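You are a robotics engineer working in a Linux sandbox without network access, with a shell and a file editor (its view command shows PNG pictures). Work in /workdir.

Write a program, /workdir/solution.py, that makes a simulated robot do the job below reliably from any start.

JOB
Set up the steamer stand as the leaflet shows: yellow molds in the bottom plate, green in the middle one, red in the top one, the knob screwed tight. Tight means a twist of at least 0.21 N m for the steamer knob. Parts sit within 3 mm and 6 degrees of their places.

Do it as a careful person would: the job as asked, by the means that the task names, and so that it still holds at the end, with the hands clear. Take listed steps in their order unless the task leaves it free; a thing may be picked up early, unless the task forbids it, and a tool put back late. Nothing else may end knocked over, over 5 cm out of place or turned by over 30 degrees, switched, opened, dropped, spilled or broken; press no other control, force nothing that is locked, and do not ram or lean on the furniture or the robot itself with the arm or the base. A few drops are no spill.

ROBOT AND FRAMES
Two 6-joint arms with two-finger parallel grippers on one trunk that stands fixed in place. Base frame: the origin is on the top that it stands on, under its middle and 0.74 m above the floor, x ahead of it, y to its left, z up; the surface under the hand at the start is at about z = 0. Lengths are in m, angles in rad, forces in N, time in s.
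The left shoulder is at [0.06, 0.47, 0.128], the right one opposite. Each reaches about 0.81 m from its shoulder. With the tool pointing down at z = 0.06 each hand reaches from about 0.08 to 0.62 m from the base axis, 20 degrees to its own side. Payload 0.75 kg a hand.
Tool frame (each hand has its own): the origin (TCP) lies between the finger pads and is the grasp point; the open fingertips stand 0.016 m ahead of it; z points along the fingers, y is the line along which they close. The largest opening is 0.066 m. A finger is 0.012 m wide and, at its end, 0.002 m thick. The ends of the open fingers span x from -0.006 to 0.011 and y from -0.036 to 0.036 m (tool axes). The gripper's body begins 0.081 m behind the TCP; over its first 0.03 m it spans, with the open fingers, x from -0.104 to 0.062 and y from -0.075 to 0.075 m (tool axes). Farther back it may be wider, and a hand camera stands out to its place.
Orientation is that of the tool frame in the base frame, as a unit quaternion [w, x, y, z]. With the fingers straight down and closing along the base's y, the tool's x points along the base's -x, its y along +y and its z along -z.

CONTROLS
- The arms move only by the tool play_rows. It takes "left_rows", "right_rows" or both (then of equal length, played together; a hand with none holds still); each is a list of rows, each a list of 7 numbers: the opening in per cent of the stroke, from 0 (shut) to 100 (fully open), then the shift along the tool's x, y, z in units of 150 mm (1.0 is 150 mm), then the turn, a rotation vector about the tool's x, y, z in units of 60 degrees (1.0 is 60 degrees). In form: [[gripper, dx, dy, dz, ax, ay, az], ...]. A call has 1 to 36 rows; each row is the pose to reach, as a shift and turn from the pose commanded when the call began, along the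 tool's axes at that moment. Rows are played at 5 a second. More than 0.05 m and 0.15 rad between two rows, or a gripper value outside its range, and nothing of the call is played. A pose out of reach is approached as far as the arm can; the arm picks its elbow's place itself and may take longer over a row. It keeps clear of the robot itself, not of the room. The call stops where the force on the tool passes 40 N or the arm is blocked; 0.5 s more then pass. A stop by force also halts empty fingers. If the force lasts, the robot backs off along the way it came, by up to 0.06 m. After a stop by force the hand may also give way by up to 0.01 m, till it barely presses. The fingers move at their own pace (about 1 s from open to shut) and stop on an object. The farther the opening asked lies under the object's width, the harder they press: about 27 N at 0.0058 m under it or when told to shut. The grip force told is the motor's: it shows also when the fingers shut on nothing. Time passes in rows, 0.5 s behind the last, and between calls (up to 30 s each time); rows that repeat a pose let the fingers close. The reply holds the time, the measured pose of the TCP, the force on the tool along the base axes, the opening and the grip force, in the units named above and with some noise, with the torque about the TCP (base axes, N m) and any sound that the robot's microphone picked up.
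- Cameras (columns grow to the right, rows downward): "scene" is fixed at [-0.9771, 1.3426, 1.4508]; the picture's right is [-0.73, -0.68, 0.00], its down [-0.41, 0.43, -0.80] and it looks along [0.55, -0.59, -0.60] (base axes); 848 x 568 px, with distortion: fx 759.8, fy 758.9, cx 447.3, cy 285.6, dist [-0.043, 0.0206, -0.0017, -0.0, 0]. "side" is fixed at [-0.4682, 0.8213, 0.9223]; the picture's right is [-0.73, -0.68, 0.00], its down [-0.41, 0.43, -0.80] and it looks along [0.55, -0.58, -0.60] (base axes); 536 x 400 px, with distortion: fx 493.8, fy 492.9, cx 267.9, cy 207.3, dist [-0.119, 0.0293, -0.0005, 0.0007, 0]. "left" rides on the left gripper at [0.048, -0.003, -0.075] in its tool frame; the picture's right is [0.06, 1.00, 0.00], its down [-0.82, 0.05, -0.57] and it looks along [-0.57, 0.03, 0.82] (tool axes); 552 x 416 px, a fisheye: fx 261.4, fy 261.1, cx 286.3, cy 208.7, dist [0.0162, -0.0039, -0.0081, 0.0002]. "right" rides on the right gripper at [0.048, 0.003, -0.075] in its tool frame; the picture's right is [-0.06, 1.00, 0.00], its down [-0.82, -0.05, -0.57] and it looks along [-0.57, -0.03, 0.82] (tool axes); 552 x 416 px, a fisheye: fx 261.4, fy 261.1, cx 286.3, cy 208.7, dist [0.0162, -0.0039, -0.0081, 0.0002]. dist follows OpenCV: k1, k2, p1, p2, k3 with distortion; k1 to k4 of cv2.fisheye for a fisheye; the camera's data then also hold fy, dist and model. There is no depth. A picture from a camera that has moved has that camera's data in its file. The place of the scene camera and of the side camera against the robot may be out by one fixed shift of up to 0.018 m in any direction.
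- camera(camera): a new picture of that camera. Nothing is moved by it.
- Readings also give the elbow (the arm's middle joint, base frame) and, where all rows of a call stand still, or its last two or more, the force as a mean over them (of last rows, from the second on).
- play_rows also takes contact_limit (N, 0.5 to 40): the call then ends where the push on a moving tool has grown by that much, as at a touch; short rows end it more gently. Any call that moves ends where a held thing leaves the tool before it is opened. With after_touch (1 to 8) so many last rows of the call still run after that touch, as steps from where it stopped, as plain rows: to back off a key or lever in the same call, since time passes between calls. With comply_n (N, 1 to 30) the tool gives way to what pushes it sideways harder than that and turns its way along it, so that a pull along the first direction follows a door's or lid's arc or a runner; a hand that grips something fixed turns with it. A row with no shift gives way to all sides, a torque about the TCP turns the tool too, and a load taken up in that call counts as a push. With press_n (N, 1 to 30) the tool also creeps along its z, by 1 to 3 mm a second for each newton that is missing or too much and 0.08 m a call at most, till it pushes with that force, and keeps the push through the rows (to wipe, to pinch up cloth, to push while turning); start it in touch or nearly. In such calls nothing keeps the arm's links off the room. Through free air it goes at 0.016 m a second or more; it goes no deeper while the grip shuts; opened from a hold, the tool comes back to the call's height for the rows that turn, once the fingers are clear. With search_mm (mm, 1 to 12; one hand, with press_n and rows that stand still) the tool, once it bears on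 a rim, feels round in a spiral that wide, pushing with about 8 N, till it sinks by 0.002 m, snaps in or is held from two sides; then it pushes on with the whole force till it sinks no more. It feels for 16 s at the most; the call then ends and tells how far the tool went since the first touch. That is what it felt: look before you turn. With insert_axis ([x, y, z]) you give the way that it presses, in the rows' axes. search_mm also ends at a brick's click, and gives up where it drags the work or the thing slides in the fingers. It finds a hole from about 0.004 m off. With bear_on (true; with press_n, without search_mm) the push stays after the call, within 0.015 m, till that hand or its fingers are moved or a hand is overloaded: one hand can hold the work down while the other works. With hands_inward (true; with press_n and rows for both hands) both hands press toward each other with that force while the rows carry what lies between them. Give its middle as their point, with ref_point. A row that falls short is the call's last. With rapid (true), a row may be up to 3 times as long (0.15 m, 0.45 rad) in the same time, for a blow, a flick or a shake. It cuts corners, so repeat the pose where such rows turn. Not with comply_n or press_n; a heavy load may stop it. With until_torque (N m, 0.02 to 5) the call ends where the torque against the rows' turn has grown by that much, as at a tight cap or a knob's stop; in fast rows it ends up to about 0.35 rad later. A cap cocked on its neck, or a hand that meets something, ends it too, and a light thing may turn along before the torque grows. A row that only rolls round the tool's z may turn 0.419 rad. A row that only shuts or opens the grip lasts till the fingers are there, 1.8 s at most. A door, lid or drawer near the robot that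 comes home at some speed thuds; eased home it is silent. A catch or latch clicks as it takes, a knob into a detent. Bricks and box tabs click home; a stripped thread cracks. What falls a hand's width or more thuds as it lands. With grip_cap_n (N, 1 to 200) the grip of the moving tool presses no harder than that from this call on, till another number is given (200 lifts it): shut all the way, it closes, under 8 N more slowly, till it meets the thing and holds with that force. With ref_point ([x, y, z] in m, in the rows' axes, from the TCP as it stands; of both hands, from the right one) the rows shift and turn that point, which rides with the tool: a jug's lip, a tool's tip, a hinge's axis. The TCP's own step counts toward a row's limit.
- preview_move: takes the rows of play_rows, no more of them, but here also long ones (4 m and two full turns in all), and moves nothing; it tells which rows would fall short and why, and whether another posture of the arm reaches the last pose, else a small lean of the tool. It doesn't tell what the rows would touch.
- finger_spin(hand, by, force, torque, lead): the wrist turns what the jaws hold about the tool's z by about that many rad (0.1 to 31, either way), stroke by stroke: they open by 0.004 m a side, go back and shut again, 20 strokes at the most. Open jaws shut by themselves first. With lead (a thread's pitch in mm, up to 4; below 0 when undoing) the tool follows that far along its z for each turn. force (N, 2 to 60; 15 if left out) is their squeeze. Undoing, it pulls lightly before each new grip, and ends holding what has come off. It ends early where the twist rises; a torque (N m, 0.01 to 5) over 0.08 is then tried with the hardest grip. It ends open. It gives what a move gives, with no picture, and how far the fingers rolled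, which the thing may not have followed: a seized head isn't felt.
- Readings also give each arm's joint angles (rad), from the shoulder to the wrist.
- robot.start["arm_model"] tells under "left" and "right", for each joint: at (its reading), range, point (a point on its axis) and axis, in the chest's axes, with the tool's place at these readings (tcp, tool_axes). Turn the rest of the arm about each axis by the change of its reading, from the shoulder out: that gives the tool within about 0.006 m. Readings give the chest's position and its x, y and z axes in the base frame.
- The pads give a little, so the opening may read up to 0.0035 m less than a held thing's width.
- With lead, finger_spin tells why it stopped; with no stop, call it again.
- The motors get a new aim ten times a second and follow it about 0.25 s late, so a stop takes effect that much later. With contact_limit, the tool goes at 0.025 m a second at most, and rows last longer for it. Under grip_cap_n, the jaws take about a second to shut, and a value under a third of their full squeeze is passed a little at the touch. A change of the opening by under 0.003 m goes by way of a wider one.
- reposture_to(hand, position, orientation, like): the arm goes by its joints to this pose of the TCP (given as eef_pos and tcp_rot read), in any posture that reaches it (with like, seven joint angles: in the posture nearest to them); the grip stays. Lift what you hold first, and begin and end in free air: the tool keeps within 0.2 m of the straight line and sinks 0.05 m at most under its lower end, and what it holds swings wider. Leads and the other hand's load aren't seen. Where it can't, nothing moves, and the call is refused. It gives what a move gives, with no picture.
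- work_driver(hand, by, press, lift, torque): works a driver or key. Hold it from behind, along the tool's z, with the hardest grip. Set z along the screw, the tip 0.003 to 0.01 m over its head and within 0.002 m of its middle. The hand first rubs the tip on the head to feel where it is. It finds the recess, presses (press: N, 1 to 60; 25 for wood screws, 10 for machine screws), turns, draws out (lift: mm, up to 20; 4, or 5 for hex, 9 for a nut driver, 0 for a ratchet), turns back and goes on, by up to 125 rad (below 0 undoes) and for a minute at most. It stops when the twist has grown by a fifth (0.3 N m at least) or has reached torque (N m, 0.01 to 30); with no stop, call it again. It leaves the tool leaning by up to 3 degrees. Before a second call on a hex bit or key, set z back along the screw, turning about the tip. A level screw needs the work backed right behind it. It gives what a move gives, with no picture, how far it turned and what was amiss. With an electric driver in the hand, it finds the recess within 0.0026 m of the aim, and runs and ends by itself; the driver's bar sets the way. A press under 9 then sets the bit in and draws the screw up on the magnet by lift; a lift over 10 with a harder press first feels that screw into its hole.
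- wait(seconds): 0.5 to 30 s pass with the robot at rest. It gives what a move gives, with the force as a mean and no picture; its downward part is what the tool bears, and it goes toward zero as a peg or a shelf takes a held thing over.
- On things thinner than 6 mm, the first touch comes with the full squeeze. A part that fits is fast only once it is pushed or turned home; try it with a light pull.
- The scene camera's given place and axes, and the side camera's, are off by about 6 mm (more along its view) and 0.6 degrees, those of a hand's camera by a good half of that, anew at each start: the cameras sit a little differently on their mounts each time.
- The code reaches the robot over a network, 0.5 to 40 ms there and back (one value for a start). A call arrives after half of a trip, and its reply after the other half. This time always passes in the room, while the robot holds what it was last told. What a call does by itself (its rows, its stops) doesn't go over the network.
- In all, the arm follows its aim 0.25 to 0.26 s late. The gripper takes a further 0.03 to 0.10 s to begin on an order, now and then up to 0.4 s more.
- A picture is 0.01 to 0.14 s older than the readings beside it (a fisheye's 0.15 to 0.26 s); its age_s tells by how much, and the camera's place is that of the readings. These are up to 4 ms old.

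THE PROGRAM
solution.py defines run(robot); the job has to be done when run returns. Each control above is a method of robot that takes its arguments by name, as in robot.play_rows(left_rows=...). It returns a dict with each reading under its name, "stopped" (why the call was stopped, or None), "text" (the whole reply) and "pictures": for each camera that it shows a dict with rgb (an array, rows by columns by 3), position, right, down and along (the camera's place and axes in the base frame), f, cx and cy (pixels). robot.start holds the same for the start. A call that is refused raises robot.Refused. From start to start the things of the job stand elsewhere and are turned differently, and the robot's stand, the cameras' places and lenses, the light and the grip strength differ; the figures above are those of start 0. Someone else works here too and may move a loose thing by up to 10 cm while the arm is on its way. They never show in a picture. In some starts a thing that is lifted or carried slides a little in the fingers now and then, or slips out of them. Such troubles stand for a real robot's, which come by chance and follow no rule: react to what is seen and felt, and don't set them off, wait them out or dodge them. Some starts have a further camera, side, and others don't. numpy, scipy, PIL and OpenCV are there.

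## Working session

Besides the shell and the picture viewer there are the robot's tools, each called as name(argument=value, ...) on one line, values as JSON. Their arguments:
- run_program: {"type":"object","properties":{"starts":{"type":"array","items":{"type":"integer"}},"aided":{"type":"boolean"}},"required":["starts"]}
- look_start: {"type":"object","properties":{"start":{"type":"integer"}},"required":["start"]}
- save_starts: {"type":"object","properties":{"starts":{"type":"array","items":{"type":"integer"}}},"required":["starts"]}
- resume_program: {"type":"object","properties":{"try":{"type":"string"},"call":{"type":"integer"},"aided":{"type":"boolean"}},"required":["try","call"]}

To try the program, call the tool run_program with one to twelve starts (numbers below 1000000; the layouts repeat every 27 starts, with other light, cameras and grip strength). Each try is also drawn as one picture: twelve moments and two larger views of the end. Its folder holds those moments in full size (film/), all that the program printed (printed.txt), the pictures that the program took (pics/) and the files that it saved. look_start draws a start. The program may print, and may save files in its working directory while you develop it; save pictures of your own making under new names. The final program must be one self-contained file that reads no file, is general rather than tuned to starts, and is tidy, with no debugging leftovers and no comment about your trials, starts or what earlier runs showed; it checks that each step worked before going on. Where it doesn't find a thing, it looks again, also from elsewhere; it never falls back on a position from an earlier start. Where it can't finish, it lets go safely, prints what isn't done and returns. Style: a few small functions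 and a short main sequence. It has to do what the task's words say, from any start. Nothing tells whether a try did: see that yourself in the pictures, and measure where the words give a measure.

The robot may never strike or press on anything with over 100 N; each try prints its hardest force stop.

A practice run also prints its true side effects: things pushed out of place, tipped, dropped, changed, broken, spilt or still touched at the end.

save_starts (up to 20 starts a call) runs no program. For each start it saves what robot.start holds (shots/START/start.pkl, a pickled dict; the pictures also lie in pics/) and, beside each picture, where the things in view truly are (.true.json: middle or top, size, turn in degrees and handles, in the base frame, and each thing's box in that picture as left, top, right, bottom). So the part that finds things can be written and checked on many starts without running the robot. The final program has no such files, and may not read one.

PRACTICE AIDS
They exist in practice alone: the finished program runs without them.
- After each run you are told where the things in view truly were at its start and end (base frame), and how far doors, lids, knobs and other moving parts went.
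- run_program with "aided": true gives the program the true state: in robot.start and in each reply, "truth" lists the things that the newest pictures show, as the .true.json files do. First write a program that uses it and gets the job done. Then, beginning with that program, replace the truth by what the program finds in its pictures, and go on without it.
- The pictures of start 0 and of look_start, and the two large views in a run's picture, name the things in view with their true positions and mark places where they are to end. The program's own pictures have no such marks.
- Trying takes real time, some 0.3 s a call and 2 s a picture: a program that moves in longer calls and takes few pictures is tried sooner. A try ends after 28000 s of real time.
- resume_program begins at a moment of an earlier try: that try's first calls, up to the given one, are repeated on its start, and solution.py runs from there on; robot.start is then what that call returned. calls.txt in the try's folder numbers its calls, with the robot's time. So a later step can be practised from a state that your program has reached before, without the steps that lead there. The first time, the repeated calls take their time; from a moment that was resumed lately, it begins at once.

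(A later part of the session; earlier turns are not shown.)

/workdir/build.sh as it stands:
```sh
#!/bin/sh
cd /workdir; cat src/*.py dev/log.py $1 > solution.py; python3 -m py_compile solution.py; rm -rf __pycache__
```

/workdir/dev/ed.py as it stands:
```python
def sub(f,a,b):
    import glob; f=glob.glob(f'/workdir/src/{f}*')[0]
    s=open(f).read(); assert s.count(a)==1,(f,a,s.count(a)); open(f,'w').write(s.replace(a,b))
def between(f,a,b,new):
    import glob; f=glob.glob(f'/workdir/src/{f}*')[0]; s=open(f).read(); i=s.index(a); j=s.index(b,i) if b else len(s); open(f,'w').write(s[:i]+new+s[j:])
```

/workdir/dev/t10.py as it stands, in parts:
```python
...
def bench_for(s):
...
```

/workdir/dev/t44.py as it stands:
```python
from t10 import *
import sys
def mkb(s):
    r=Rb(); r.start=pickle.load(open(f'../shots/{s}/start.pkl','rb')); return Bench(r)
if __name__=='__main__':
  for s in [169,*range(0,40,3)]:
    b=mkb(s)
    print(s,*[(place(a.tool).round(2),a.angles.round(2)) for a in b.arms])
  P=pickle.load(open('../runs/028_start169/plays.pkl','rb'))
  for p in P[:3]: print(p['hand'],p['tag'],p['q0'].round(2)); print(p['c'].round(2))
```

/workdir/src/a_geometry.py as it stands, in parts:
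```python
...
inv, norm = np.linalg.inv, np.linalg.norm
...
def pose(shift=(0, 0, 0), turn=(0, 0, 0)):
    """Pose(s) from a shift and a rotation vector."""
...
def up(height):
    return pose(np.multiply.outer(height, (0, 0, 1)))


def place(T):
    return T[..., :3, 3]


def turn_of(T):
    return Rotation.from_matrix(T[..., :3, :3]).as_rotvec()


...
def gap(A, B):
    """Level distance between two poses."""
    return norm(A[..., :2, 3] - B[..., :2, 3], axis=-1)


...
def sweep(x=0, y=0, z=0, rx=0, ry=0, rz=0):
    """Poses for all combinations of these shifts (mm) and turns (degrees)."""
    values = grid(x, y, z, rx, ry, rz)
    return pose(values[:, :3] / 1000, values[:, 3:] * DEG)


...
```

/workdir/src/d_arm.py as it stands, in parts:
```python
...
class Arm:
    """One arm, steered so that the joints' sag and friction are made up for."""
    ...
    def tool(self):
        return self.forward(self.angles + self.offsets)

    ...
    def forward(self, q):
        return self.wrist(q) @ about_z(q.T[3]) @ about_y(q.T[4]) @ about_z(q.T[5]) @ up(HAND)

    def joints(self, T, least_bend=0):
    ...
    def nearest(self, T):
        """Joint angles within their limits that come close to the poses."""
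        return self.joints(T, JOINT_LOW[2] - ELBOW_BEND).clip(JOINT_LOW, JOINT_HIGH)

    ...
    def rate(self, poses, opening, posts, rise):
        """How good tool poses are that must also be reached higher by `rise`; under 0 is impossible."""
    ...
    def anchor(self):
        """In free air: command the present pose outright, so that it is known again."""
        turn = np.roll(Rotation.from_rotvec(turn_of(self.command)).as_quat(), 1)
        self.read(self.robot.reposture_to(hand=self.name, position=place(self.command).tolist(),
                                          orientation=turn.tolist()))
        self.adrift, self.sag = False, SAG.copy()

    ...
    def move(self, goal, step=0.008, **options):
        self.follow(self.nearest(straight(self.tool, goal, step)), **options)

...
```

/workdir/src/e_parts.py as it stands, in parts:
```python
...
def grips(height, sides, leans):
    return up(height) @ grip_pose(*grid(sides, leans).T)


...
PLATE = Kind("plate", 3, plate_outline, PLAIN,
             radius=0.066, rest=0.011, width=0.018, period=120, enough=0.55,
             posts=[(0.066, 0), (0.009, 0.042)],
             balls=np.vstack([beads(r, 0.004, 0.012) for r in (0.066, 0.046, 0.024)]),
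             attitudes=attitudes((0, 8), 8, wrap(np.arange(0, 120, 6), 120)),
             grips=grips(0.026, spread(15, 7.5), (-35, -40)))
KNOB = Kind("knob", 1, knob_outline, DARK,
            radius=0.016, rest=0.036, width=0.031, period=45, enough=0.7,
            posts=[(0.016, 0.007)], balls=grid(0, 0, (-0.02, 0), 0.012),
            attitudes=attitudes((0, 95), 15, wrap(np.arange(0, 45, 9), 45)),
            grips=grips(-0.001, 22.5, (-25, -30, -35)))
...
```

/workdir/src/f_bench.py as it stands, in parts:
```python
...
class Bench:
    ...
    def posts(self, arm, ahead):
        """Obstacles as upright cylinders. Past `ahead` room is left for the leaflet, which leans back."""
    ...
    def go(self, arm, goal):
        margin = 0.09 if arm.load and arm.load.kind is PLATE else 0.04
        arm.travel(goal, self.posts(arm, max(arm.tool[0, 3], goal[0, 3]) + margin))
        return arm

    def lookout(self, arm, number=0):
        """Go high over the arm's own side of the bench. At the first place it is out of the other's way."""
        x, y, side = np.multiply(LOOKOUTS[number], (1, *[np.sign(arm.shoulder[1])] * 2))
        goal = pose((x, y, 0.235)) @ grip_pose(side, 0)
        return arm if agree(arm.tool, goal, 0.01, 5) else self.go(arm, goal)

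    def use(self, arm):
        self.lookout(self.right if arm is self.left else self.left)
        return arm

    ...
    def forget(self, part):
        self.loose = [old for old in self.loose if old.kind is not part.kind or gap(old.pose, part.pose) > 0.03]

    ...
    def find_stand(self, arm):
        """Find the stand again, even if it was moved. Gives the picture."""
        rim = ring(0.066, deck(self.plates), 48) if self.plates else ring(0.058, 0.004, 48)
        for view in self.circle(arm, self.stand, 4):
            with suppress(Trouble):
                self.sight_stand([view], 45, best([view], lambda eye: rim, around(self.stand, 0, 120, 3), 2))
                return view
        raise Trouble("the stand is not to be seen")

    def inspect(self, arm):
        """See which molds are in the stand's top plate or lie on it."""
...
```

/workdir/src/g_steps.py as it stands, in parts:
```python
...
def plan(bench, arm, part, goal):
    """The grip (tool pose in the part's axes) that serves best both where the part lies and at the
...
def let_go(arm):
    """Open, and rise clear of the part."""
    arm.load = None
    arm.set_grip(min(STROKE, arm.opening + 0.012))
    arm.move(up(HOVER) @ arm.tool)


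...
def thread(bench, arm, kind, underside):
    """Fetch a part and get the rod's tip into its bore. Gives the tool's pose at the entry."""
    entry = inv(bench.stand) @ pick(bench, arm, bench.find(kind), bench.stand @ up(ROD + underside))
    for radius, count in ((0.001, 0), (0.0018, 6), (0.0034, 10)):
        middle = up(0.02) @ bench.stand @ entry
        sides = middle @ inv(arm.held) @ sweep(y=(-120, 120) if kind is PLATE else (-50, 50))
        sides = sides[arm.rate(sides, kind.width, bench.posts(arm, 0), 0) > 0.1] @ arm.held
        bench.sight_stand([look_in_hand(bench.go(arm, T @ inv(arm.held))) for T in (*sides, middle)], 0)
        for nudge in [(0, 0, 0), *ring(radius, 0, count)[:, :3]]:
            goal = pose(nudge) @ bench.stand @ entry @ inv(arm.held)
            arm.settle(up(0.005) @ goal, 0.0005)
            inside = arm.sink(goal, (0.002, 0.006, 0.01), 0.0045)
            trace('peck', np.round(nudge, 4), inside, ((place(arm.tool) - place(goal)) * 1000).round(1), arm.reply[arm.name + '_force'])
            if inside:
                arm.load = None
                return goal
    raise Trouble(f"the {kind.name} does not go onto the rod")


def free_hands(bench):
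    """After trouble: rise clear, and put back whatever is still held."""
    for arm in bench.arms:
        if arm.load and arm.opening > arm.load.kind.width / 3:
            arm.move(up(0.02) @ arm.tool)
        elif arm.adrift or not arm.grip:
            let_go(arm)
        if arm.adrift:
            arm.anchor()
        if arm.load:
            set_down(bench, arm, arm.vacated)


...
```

```bash
cd /workdir/dev; cat t20.py; cat > t54.py <<'E'
from t44 import *
M=[]
def play(self,commands,**o):
    C=np.array([self.command,*commands]); s=inv(C[:-1])@C[1:]
    M.append((norm(place(s),axis=1).max(),norm(turn_of(s),axis=1).max(),self.joints(C)[:,2].min(),C[:,2,3].min()))
    self.command=commands[-1]
_f=Arm.follow
def follow(self,q): _f(self,q); self.angles=q[-1]
Arm.play=play; Arm.follow=follow
def anchor(self): self.adrift=False
Arm.anchor=anchor
for s in [169,*range(40)]:
    b=mkb(s); M.clear(); free_hands(b)
    for a in b.arms: b.lookout(a,1)
    for a in b.arms:
        for n in range(8): b.lookout(b.use(a),n)
    M_=np.array(M); print(s,M_.max(0)[:2].round(3),M_.min(0)[2:].round(2),end='; ')
E
(python3 t54.py & python3 t34.py "[(.24,.035),(.265,.04)]" ; wait)
```

```text
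from t10 import *
import sys
rng=np.random.default_rng(0); R=[]
def follow(self,q): self.q=q; self.angles=q[-1]
Arm.follow=follow
def balls_of(a):
    balls=hand_balls(a.opening)
    if a.load: sh=a.load.kind.balls; balls=np.vstack([balls,np.c_[apply(a.held,sh[:,:3]),sh[:,3]]])
    return balls
def leg(b,a,goal,tag):
    posts=b.posts(a,max(a.tool[0,3],goal[0,3])+(.09 if a.load and a.load.kind is PLATE else .04)); balls=balls_of(a); q0=a.angles; ok=True
    try: a.grip=a.opening; b.go(a,goal); q=a.q
    except Trouble: ok=False; q=a.route(goal,.25,1,0,(0,0)); a.angles=q[-1]
    room=a.room(q,balls,posts).min(1); i=room.argmin(); T=a.forward(np.vstack([q0,q])); g=T[:,2,:3]; st=inv(T[:-1])@T[1:]
    sw=np.degrees(norm(g-np.linspace(g[0],g[-1],len(g)),axis=1).max()) if a.load else 0
    R.append((room.min(),sw,len(q),norm(turn_of(st),axis=1).max(),abs(np.diff(q,axis=0)).max()))
    if not ok or room.min()<.1 or (sw>15 and a.load.kind is PLATE):
        j=np.argmin([a.room(q[i:i+1],balls,p[None])[0] for p in posts])
        print(tag,ok,np.round(R[-1],2),i,posts[j].round(2),q0[3:].round(1),q[i].round(1),q[-1][3:].round(1))
for s in range(0,27,int(sys.argv[1])):
    b=bench_for(s); S=[(.24,.033),(.27,.05),(.23,.057),(.25,.04)][s%4]
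    b.stand=pose((*S,0),(0,0,np.arctan2(-.47-S[1],.06-S[0])+rng.normal()*.08))
    for n,p in enumerate(list(b.loose)):
        a=b.left if p.kind is PLATE else b.right; b.plates=1+n%3; hole=rng.integers(3); b.filled=[2,1,0][:2-hole]
        if p.kind is PLATE: b.plates-=1; b.filled=[0,1,2]*(b.plates>0)
        goal=b.seats()[hole] if p.kind is MOLDS[0] else b.stand@up(.184 if p.kind is PLATE else .209)
        b.use(a); grip,goal,ok=plan(b,a,p,goal)
        if not ok: print(s,p.kind.name,'impossible'); continue
        tag=f'{s} {p.kind.name[-5:]} {b.plates}/{hole}'
        a.opening=STROKE; leg(b,a,up(HOVER)@p.pose@grip,tag+' fetch')
        b.forget(p); a.load,a.held,a.opening=p,inv(grip),p.kind.width
        leg(b,a,up(HOVER if p.kind is MOLDS[0] else .02)@goal@grip,tag); a.load=None
print(len(R),np.percentile(R,(0,5,50,95,100),axis=0).round(2))
169 [0.02  0.109] [0.45 0.22]; 0 [0.02  0.109] [1.05 0.22]; 1 [0.02  0.109] [0.93 0.22]; 2 [0.02  0.109] [0.78 0.22]; 3 [0.02  0.109] [0.81 0.22]; 4 [0.02  0.109] [0.72 0.22]; 5 [0.02  0.109] [0.9  0.22]; 6 [0.02  0.109] [1.05 0.22]; 7 [0.02  0.109] [0.45 0.22]; 8 [0.02  0.109] [0.61 0.24]; 9 [0.02  0.109] [0.99 0.22]; 10 [0.02  0.109] [0.99 0.22]; 11 [0.02  0.109] [0.89 0.22]; 12 [0.02  0.109] [0.45 0.22]; 13 [0.02  0.109] [0.82 0.22]; 14 [0.02  0.109] [0.6  0.22]; 15 [0.02  0.109] [1.04 0.22]; 16 [0.02  0.109] [0.76 0.22]; 17 [0.02  0.109] [0.76 0.22]; 18 [0.02  0.109] [0.85 0.25]; 19 [0.02  0.109] [1.05 0.22]; 20 [0.02  0.109] [0.45 0.22]; 21 [0.02  0.109] [0.83 0.22]; 22 [0.02  0.109] [0.77 0.22]; 23 [0.02  0.109] [0.45 0.22]; 24 [0.02  0.109] [0.75 0.22]; 25 [0.02  0.109] [0.71 0.22]; 26 [0.02  0.109] [0.61 0.22]; 27 [0.02  0.109] [1.06 0.22]; 28 [0.02  0.109] [1.04 0.22]; 29 [0.02  0.109] [0.87 0.22]; 30 [0.02  0.109] [0.45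 0.22]; 31 [0.02  0.109] [0.87 0.22]; 32 [0.02  0.109] [0.92 0.22]; 33 [0.02  0.109] [1.06 0.22]; 34 [0.02  0.109] [0.35 0.22]; 35 [0.02  0.109] [0.45 0.24]; 36 [0.02  0.109] [0.9  0.22]; 37 [0.02  0.109] [0.45 0.22]; 38 [0.02  0.109] [0.74 0.22]; 39 [0.02  0.109] [0.52 0.22]; (0.24, 0.035) 2 min [12. 28. 48. 10. 28. 88.  8. 40. 83.] med [ 13.  42.  70.  10.  42.  92.  14. 112.  89.] [] 49
(0.24, 0.035) 1 min [13. 79. 84. 10. 98. 77. 17. 45. 82.] med [ 15. 210.  97.  10. 107.  87.  21.  98.  97.] [] 21
(0.265, 0.04) 2 min [11. 40. 47. 10. 45. 77.  9. 33. 65.] med [ 13.  49.  59.  10.  62.  84.  16. 120.  85.] [] 35
(0.265, 0.04) 1 min [ 13. 188.  80.  10. 123.  76.  16.  42.  79.] med [ 14. 224.  90.  10. 133.  88.  19. 121.  90.] [] 31
```

```bash
cd /workdir/dev; cat > t55.py <<'E'
from t44 import *
for s in sorted(int(x) for x in os.listdir('../shots')):
    b=mkb(s); st=b.left.robot.start
    for a in b.arms:
        if a.angles[2]<.72 or a.tool[2,3]<.21 or abs(a.angles[3])>.1: print(s,s%27,a.name,place(a.tool).round(3),a.angles.round(2),st[a.name+'_joint angles'],place(b.right.tool).round(2))
print(np.ptp([mkb(s).left.shoulder for s in range(40)],axis=0))
E
python3 t55.py; python3 t20.py 2
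```

```text
7 7 left [0.349 0.047 0.215] [-0.97  0.65  0.63 -0.    1.88 -0.96] [0.972, 0.651, 0.0, 0.635, 0.002, 1.881, 0.962] [ 0.33 -0.26  0.24]
12 12 left [0.348 0.051 0.215] [-0.97  0.62  0.68 -0.    1.86 -0.96] [0.967, 0.625, 0.0, 0.682, 0.002, 1.861, 0.96] [ 0.4  -0.31  0.24]
20 20 left [0.349 0.049 0.216] [-0.97  0.64  0.66 -0.    1.87 -0.96] [0.969, 0.635, 0.0, 0.661, 0.002, 1.869, 0.962] [ 0.29 -0.21  0.29]
23 23 left [0.35  0.038 0.216] [-0.98  0.72  0.5  -0.    1.94 -0.97] [0.979, 0.726, 0.0, 0.497, 0.002, 1.943, 0.97] [ 0.35 -0.27  0.25]
30 3 left [0.349 0.046 0.216] [-0.97  0.66  0.62 -0.    1.89 -0.96] [0.972, 0.66, 0.0, 0.62, 0.0, 1.887, 0.965] [ 0.33 -0.26  0.25]
34 7 left [0.351 0.031 0.215] [-0.99  0.8   0.35 -0.    2.01 -0.98] [0.986, 0.803, 0.0, 0.354, 0.002, 2.011, 0.977] [ 0.41 -0.31  0.24]
169 7 left [0.348 0.051 0.216] [-0.97  0.62  0.68 -0.    1.86 -0.96] [0.969, 0.623, 0.0, 0.684, 0.002, 1.859, 0.96] [ 0.33 -0.32  0.27]
[0.0003 0.0004 0.0004]
0 plate 0/1 fetch True [-0.21  0.   28.    0.11  0.16] 27 [0.06 0.47 0.12 0.19] [ 0.   1.6 -0.8] [ 0.4 -0.2  2.4 -0.3  1.4  2.7] [-0.3  1.4  2.7]
0 plate 0/1 True [-1.16  0.07 31.    0.09  0.16] 0 [0.06 0.47 0.12 0.19] [-0.3  1.4  2.7] [ 0.4 -0.2  2.4 -0.4  1.4  2.6] [ 0.3  0.9 -0.5]
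10 plate 0/2 True [-1.77  0.04 35.    0.11  0.09] 0 [0.06 0.47 0.12 0.19] [ 0.2  1.5 -2.9] [-0.4 -0.1  2.3  0.2  1.5 -2.8] [ 0.1  0.9 -0.3]
22 plate 0/1 fetch False [-0.49  0.   31.    0.11  0.15] 30 [0.06 0.47 0.12 0.19] [ 0.   1.6 -0.8] [ 0.4 -0.2  2.4 -0.4  1.4  2.6] [-0.4  1.4  2.6]
22 plate 0/1 True [-0.85  0.04 27.    0.08  0.15] 0 [0.06 0.47 0.12 0.19] [-0.4  1.4  2.6] [ 0.4 -0.2  2.4 -0.4  1.4  2.6] [ 0.   0.9 -0.1]
364 [[-1.77  0.    7.    0.01  0.04]
 [ 0.84  0.   11.    0.03  0.06]
 [ 1.62  0.   28.    0.11  0.13]
 [ 5.45  0.24 47.    0.11  0.16]
 [ 5.7  10.5  55.    0.11  0.16]]
```

save_starts(starts=[61,88,115,196,223,250,277,66,93,120,201,57,84,47,74,50,77,64,62,304])

```text
shots/61: start.pkl, pics/000_scene.true.json, pics/000_right.true.json, pics/000_left.true.json, pics/000_side.true.json
shots/88: start.pkl, pics/000_scene.true.json, pics/000_right.true.json, pics/000_left.true.json, pics/000_side.true.json
shots/115: start.pkl, pics/000_scene.true.json, pics/000_right.true.json, pics/000_left.true.json, pics/000_side.true.json
shots/196: start.pkl, pics/000_scene.true.json, pics/000_right.true.json, pics/000_left.true.json, pics/000_side.true.json
shots/223: start.pkl, pics/000_scene.true.json, pics/000_right.true.json, pics/000_left.true.json, pics/000_side.true.json
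shots/250: start.pkl, pics/000_scene.true.json, pics/000_right.true.json, pics/000_left.true.json, pics/000_side.true.json
shots/277: start.pkl, pics/000_scene.true.json, pics/000_right.true.json, pics/000_left.true.json, pics/000_side.true.json
shots/66: start.pkl, pics/000_scene.true.json, pics/000_right.true.json, pics/000_left.true.json, pics/000_side.true.json
shots/93: start.pkl, pics/000_scene.true.json, pics/000_right.true.json, pics/000_left.true.json, pics/000_side.true.json
shots/120: start.pkl, pics/000_scene.true.json, pics/000_right.true.json, pics/000_left.true.json, pics/000_side.true.json
shots/201: start.pkl, pics/000_scene.true.json, pics/000_right.true.json, pics/000_left.true.json, pics/000_side.true.json
shots/57: start.pkl, pics/000_scene.true.json, pics/000_right.true.json, pics/000_left.true.json, pics/000_side.true.json
shots/84: start.pkl, pics/000_scene.true.json, pics/000_right.true.json, pics/000_left.true.json, pics/000_side.true.json
shots/47: start.pkl, pics/000_scene.true.json, pics/000_right.true.json, pics/000_left.true.json, pics/000_side.true.json
shots/74: start.pkl, pics/000_scene.true.json, pics/000_right.true.json, pics/000_left.true.json, pics/000_side.true.json
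shots/50: start.pkl, pics/000_scene.true.json, pics/000_right.true.json, pics/000_left.true.json, pics/000_side.true.json
shots/77: start.pkl, pics/000_scene.true.json, pics/000_right.true.json, pics/000_left.true.json, pics/000_side.true.json
shots/64: start.pkl, pics/000_scene.true.json, pics/000_right.true.json, pics/000_left.true.json, pics/000_side.true.json
shots/62: start.pkl, pics/000_scene.true.json, pics/000_right.true.json, pics/000_left.true.json, pics/000_side.true.json
shots/304: start.pkl, pics/000_scene.true.json, pics/000_right.true.json, pics/000_left.true.json, pics/000_side.true.json
```

```bash
cd /workdir/dev; python3 t55.py | tail -n +7; python3 - <<'E'
from t44 import *
for s in sorted(int(x) for x in os.listdir('../shots')):
    b=mkb(s)
    if gap(b.left.tool,b.right.tool)<.25: print(s,place(b.left.tool).round(2),place(b.right.tool).round(2))
print(b.left.robot.start['arm_model']['left']['range'])
E
```

```text
61 7 left [0.287 0.001 0.215] [-1.12  0.72  0.5  -0.    1.94 -1.11] [1.119, 0.723, 0.0, 0.504, 0.002, 1.939, 1.11] [ 0.35 -0.35  0.29]
66 12 left [0.35  0.037 0.215] [-0.98  0.73  0.49  0.    1.95 -0.97] [0.981, 0.728, 0.0, 0.494, 0.002, 1.944, 0.972] [ 0.31 -0.28  0.25]
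88 7 left [0.287 0.008 0.215] [-1.11  0.67  0.6  -0.    1.9  -1.11] [1.114, 0.672, 0.0, 0.597, 0.002, 1.897, 1.105] [ 0.3  -0.29  0.33]
93 12 left [0.351 0.031 0.215] [-0.99  0.81  0.33 -0.    2.02 -0.98] [0.986, 0.808, 0.0, 0.34, 0.002, 2.018, 0.977] [ 0.31 -0.28  0.32]
115 7 left [0.287 0.013 0.215] [-1.11  0.64  0.66 -0.    1.87 -1.1 ] [1.11, 0.635, 0.0, 0.661, 0.002, 1.869, 1.1] [ 0.32 -0.27  0.29]
120 12 left [0.35  0.043 0.215] [-0.98  0.68  0.58  0.    1.9  -0.97] [0.974, 0.679, 0.0, 0.585, 0.002, 1.902, 0.967] [ 0.38 -0.37  0.25]
169 7 left [0.348 0.051 0.216] [-0.97  0.62  0.68 -0.    1.86 -0.96] [0.969, 0.623, 0.0, 0.684, 0.002, 1.859, 0.96] [ 0.33 -0.32  0.27]
196 7 left [0.348 0.047 0.216] [-0.97  0.65  0.64 -0.    1.88 -0.96] [0.972, 0.651, 0.0, 0.634, 0.002, 1.881, 0.963] [ 0.27 -0.22  0.32]
223 7 left [0.349 0.044 0.215] [-0.97  0.67  0.6  -0.    1.9  -0.97] [0.974, 0.672, 0.0, 0.597, 0.002, 1.897, 0.965] [ 0.34 -0.3   0.3 ]
250 7 left [0.35  0.039 0.215] [-0.98  0.72  0.51 -0.    1.94 -0.97] [0.979, 0.716, 0.0, 0.517, 0.002, 1.934, 0.97] [ 0.36 -0.36  0.3 ]
277 7 left [ 0.287 -0.008  0.212] [-1.13  0.89  0.2  -0.    2.09 -1.12] [1.127, 0.867, 0.0, 0.237, 0.002, 2.068, 1.119] [ 0.27 -0.23  0.31]
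304 7 left [ 0.287 -0.007  0.215] [-1.13  0.82  0.31 -0.    2.03 -1.12] [1.126, 0.836, 0.0, 0.286, 0.002, 2.042, 1.117] [ 0.34 -0.38  0.31]
[0.0003 0.0004 0.0004]
277 [ 0.29 -0.01  0.21] [ 0.27 -0.23  0.31]
[[-3.05433, 3.05433], [-1.81514, 1.22173], [0.0, 0.0], [0.03491, 3.10669], [-3.05433, 3.05433], [-1.8326, 2.19911], [-3.05433, 3.05433]]
```

```bash
cd /workdir/dev; python3 - <<'E'
from ed import *
sub('g_','''        if arm.load and arm.opening > arm.load.kind.width / 3:
            arm.move(up(0.02) @ arm.tool)
        elif arm.adrift or not arm.grip:
            let_go(arm)
''','''        with suppress(Trouble):
            if arm.load and arm.opening > arm.load.kind.width / 3:
                arm.move(up(0.02) @ arm.tool)
            elif arm.adrift or not arm.grip:
                let_go(arm)
''')
sub('d_','''        turn = np.roll(Rotation.from_rotvec(turn_of(self.command)).as_quat(), 1)
''','''        self.command = self.forward(self.nearest(self.command))
        turn = np.roll(Rotation.from_rotvec(turn_of(self.command)).as_quat(), 1)
''')
E
sed -i 's/^for s in \[169,\*range(40)\]:/for s in [277,304,93,61,34]:/' t54.py; python3 t54.py; cat > t56.py <<'E'
from t10 import *
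def follow(self,q): self.q=q; self.angles=q[-1]
Arm.follow=follow
for S in ((.24,.033),(.27,.05),(.235,.06),(.22,.02),(.28,.03)):
  for kind in (PLATE,KNOB):
    for gi in (0,len(kind.grips)//2,-1):
        b=bench_for(3); b.stand=pose((*S,0),(0,0,np.arctan2(-.47-S[1],.06-S[0]))); b.plates=2+(kind is KNOB); b.filled=[0,1,2]
        a=b.left if kind is PLATE else b.right; p=[p for p in b.loose if p.kind is kind][0]; b.forget(p)
        p=p._replace(kind=kind._replace(grips=kind.grips[[gi]]))
        g,goal,ok=plan(b,a,p,b.stand@up(.184 if kind is PLATE else .209))
        a.angles=a.joints(up(.03)@p.pose@g); a.load,a.held,a.grip,a.opening=p._replace(kind=kind),inv(g),0,kind.width
        middle=up(.02)@goal@g; sides=middle@sweep(y=(-120,120) if kind is PLATE else (-50,50)); r=a.rate(sides,kind.width,b.posts(a,0),0); o=[]
        for T in (*sides[r>.1],middle):
            try: b.go(a,T); o.append((len(a.q),round(1000*(T@a.held)[2,3])))
            except NoWay as e: o.append(str(e))
        print(S,kind.name,gi,r.round(2),o)
E
python3 t56.py
```

```text
277 [0.02  0.109] [0.2  0.21]; 304 [0.02  0.109] [0.31 0.22]; 93 [0.02  0.109] [0.33 0.22]; 61 [0.02  0.109] [0.45 0.22]; 34 [0.02  0.109] [0.35 0.22]; (0.24, 0.033) plate 0 [0.02 0.98] [(26, 204), (7, 204)]
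(0.24, 0.033) plate 5 [0.69 0.98] [(34, 204), (14, 204), (7, 204)]
(0.24, 0.033) plate -1 [-0.53  0.96] [(25, 204), (7, 204)]
(0.24, 0.033) knob 0 [0.96 0.98] [(27, 229), (8, 229), (3, 229)]
(0.24, 0.033) knob 1 [0.97 0.98] [(27, 229), (7, 229), (3, 229)]
(0.24, 0.033) knob -1 [0.97 0.98] [(24, 229), (6, 229), (3, 229)]
(0.27, 0.05) plate 0 [0.98 0.98] [(34, 204), (14, 204), (7, 204)]
(0.27, 0.05) plate 5 [0.96 0.98] [(35, 204), (14, 204), (7, 204)]
(0.27, 0.05) plate -1 [0.89 0.97] [(42, 204), (14, 204), (7, 204)]
(0.27, 0.05) knob 0 [0.82 0.98] [(28, 229), (11, 229), (3, 229)]
(0.27, 0.05) knob 1 [0.95 0.98] [(27, 229), (8, 229), (3, 229)]
(0.27, 0.05) knob -1 [0.96 0.98] [(23, 229), (7, 229), (3, 229)]
(0.235, 0.06) plate 0 [0.68 0.98] [(34, 204), (14, 204), (7, 204)]
(0.235, 0.06) plate 5 [-0.15  0.98] [(22, 204), (7, 204)]
(0.235, 0.06) plate -1 [-0.33  0.96] [(25, 204), (7, 204)]
(0.235, 0.06) knob 0 [0.86 0.98] [(28, 229), (12, 229), (3, 229)]
(0.235, 0.06) knob 1 [0.95 0.98] [(28, 229), (8, 229), (3, 229)]
(0.235, 0.06) knob -1 [0.96 0.98] [(25, 229), (7, 229), (3, 229)]
(0.22, 0.02) plate 0 [-0.97  0.99] [(26, 204), (8, 204)]
(0.22, 0.02) plate 5 [-0.69  0.97] [(22, 204), (7, 204)]
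(0.22, 0.02) plate -1 [-0.91  0.96] [(26, 204), (7, 204)]
(0.22, 0.02) knob 0 [0.97 0.98] [(26, 229), (7, 229), (3, 229)]
(0.22, 0.02) knob 1 [0.97 0.98] [(26, 229), (6, 229), (3, 229)]
(0.22, 0.02) knob -1 [0.97 0.98] [(22, 229), (6, 229), (3, 229)]
(0.28, 0.03) plate 0 [0.99 0.98] [(35, 204), (14, 204), (7, 204)]
(0.28, 0.03) plate 5 [0.96 0.98] [(36, 204), (14, 204), (7, 204)]
(0.28, 0.03) plate -1 [0.92 0.97] [(39, 204), (14, 204), (7, 204)]
(0.28, 0.03) knob 0 [0.94 0.98] [(26, 229), (9, 229), (3, 229)]
(0.28, 0.03) knob 1 [0.96 0.98] [(26, 229), (8, 229), (3, 229)]
(0.28, 0.03) knob -1 [0.97 0.98] [(23, 229), (7, 229), (3, 229)]
```

```bash
cd /workdir/dev; python3 - <<'E'
from ed import *
sub('g_','bench.posts(arm, 0), 0) > 0.1]','bench.posts(arm, 0), 0) > 0.75]')
E
cd ..; ./build.sh; cp -r src old/src_029
```

```text
(no output)
```

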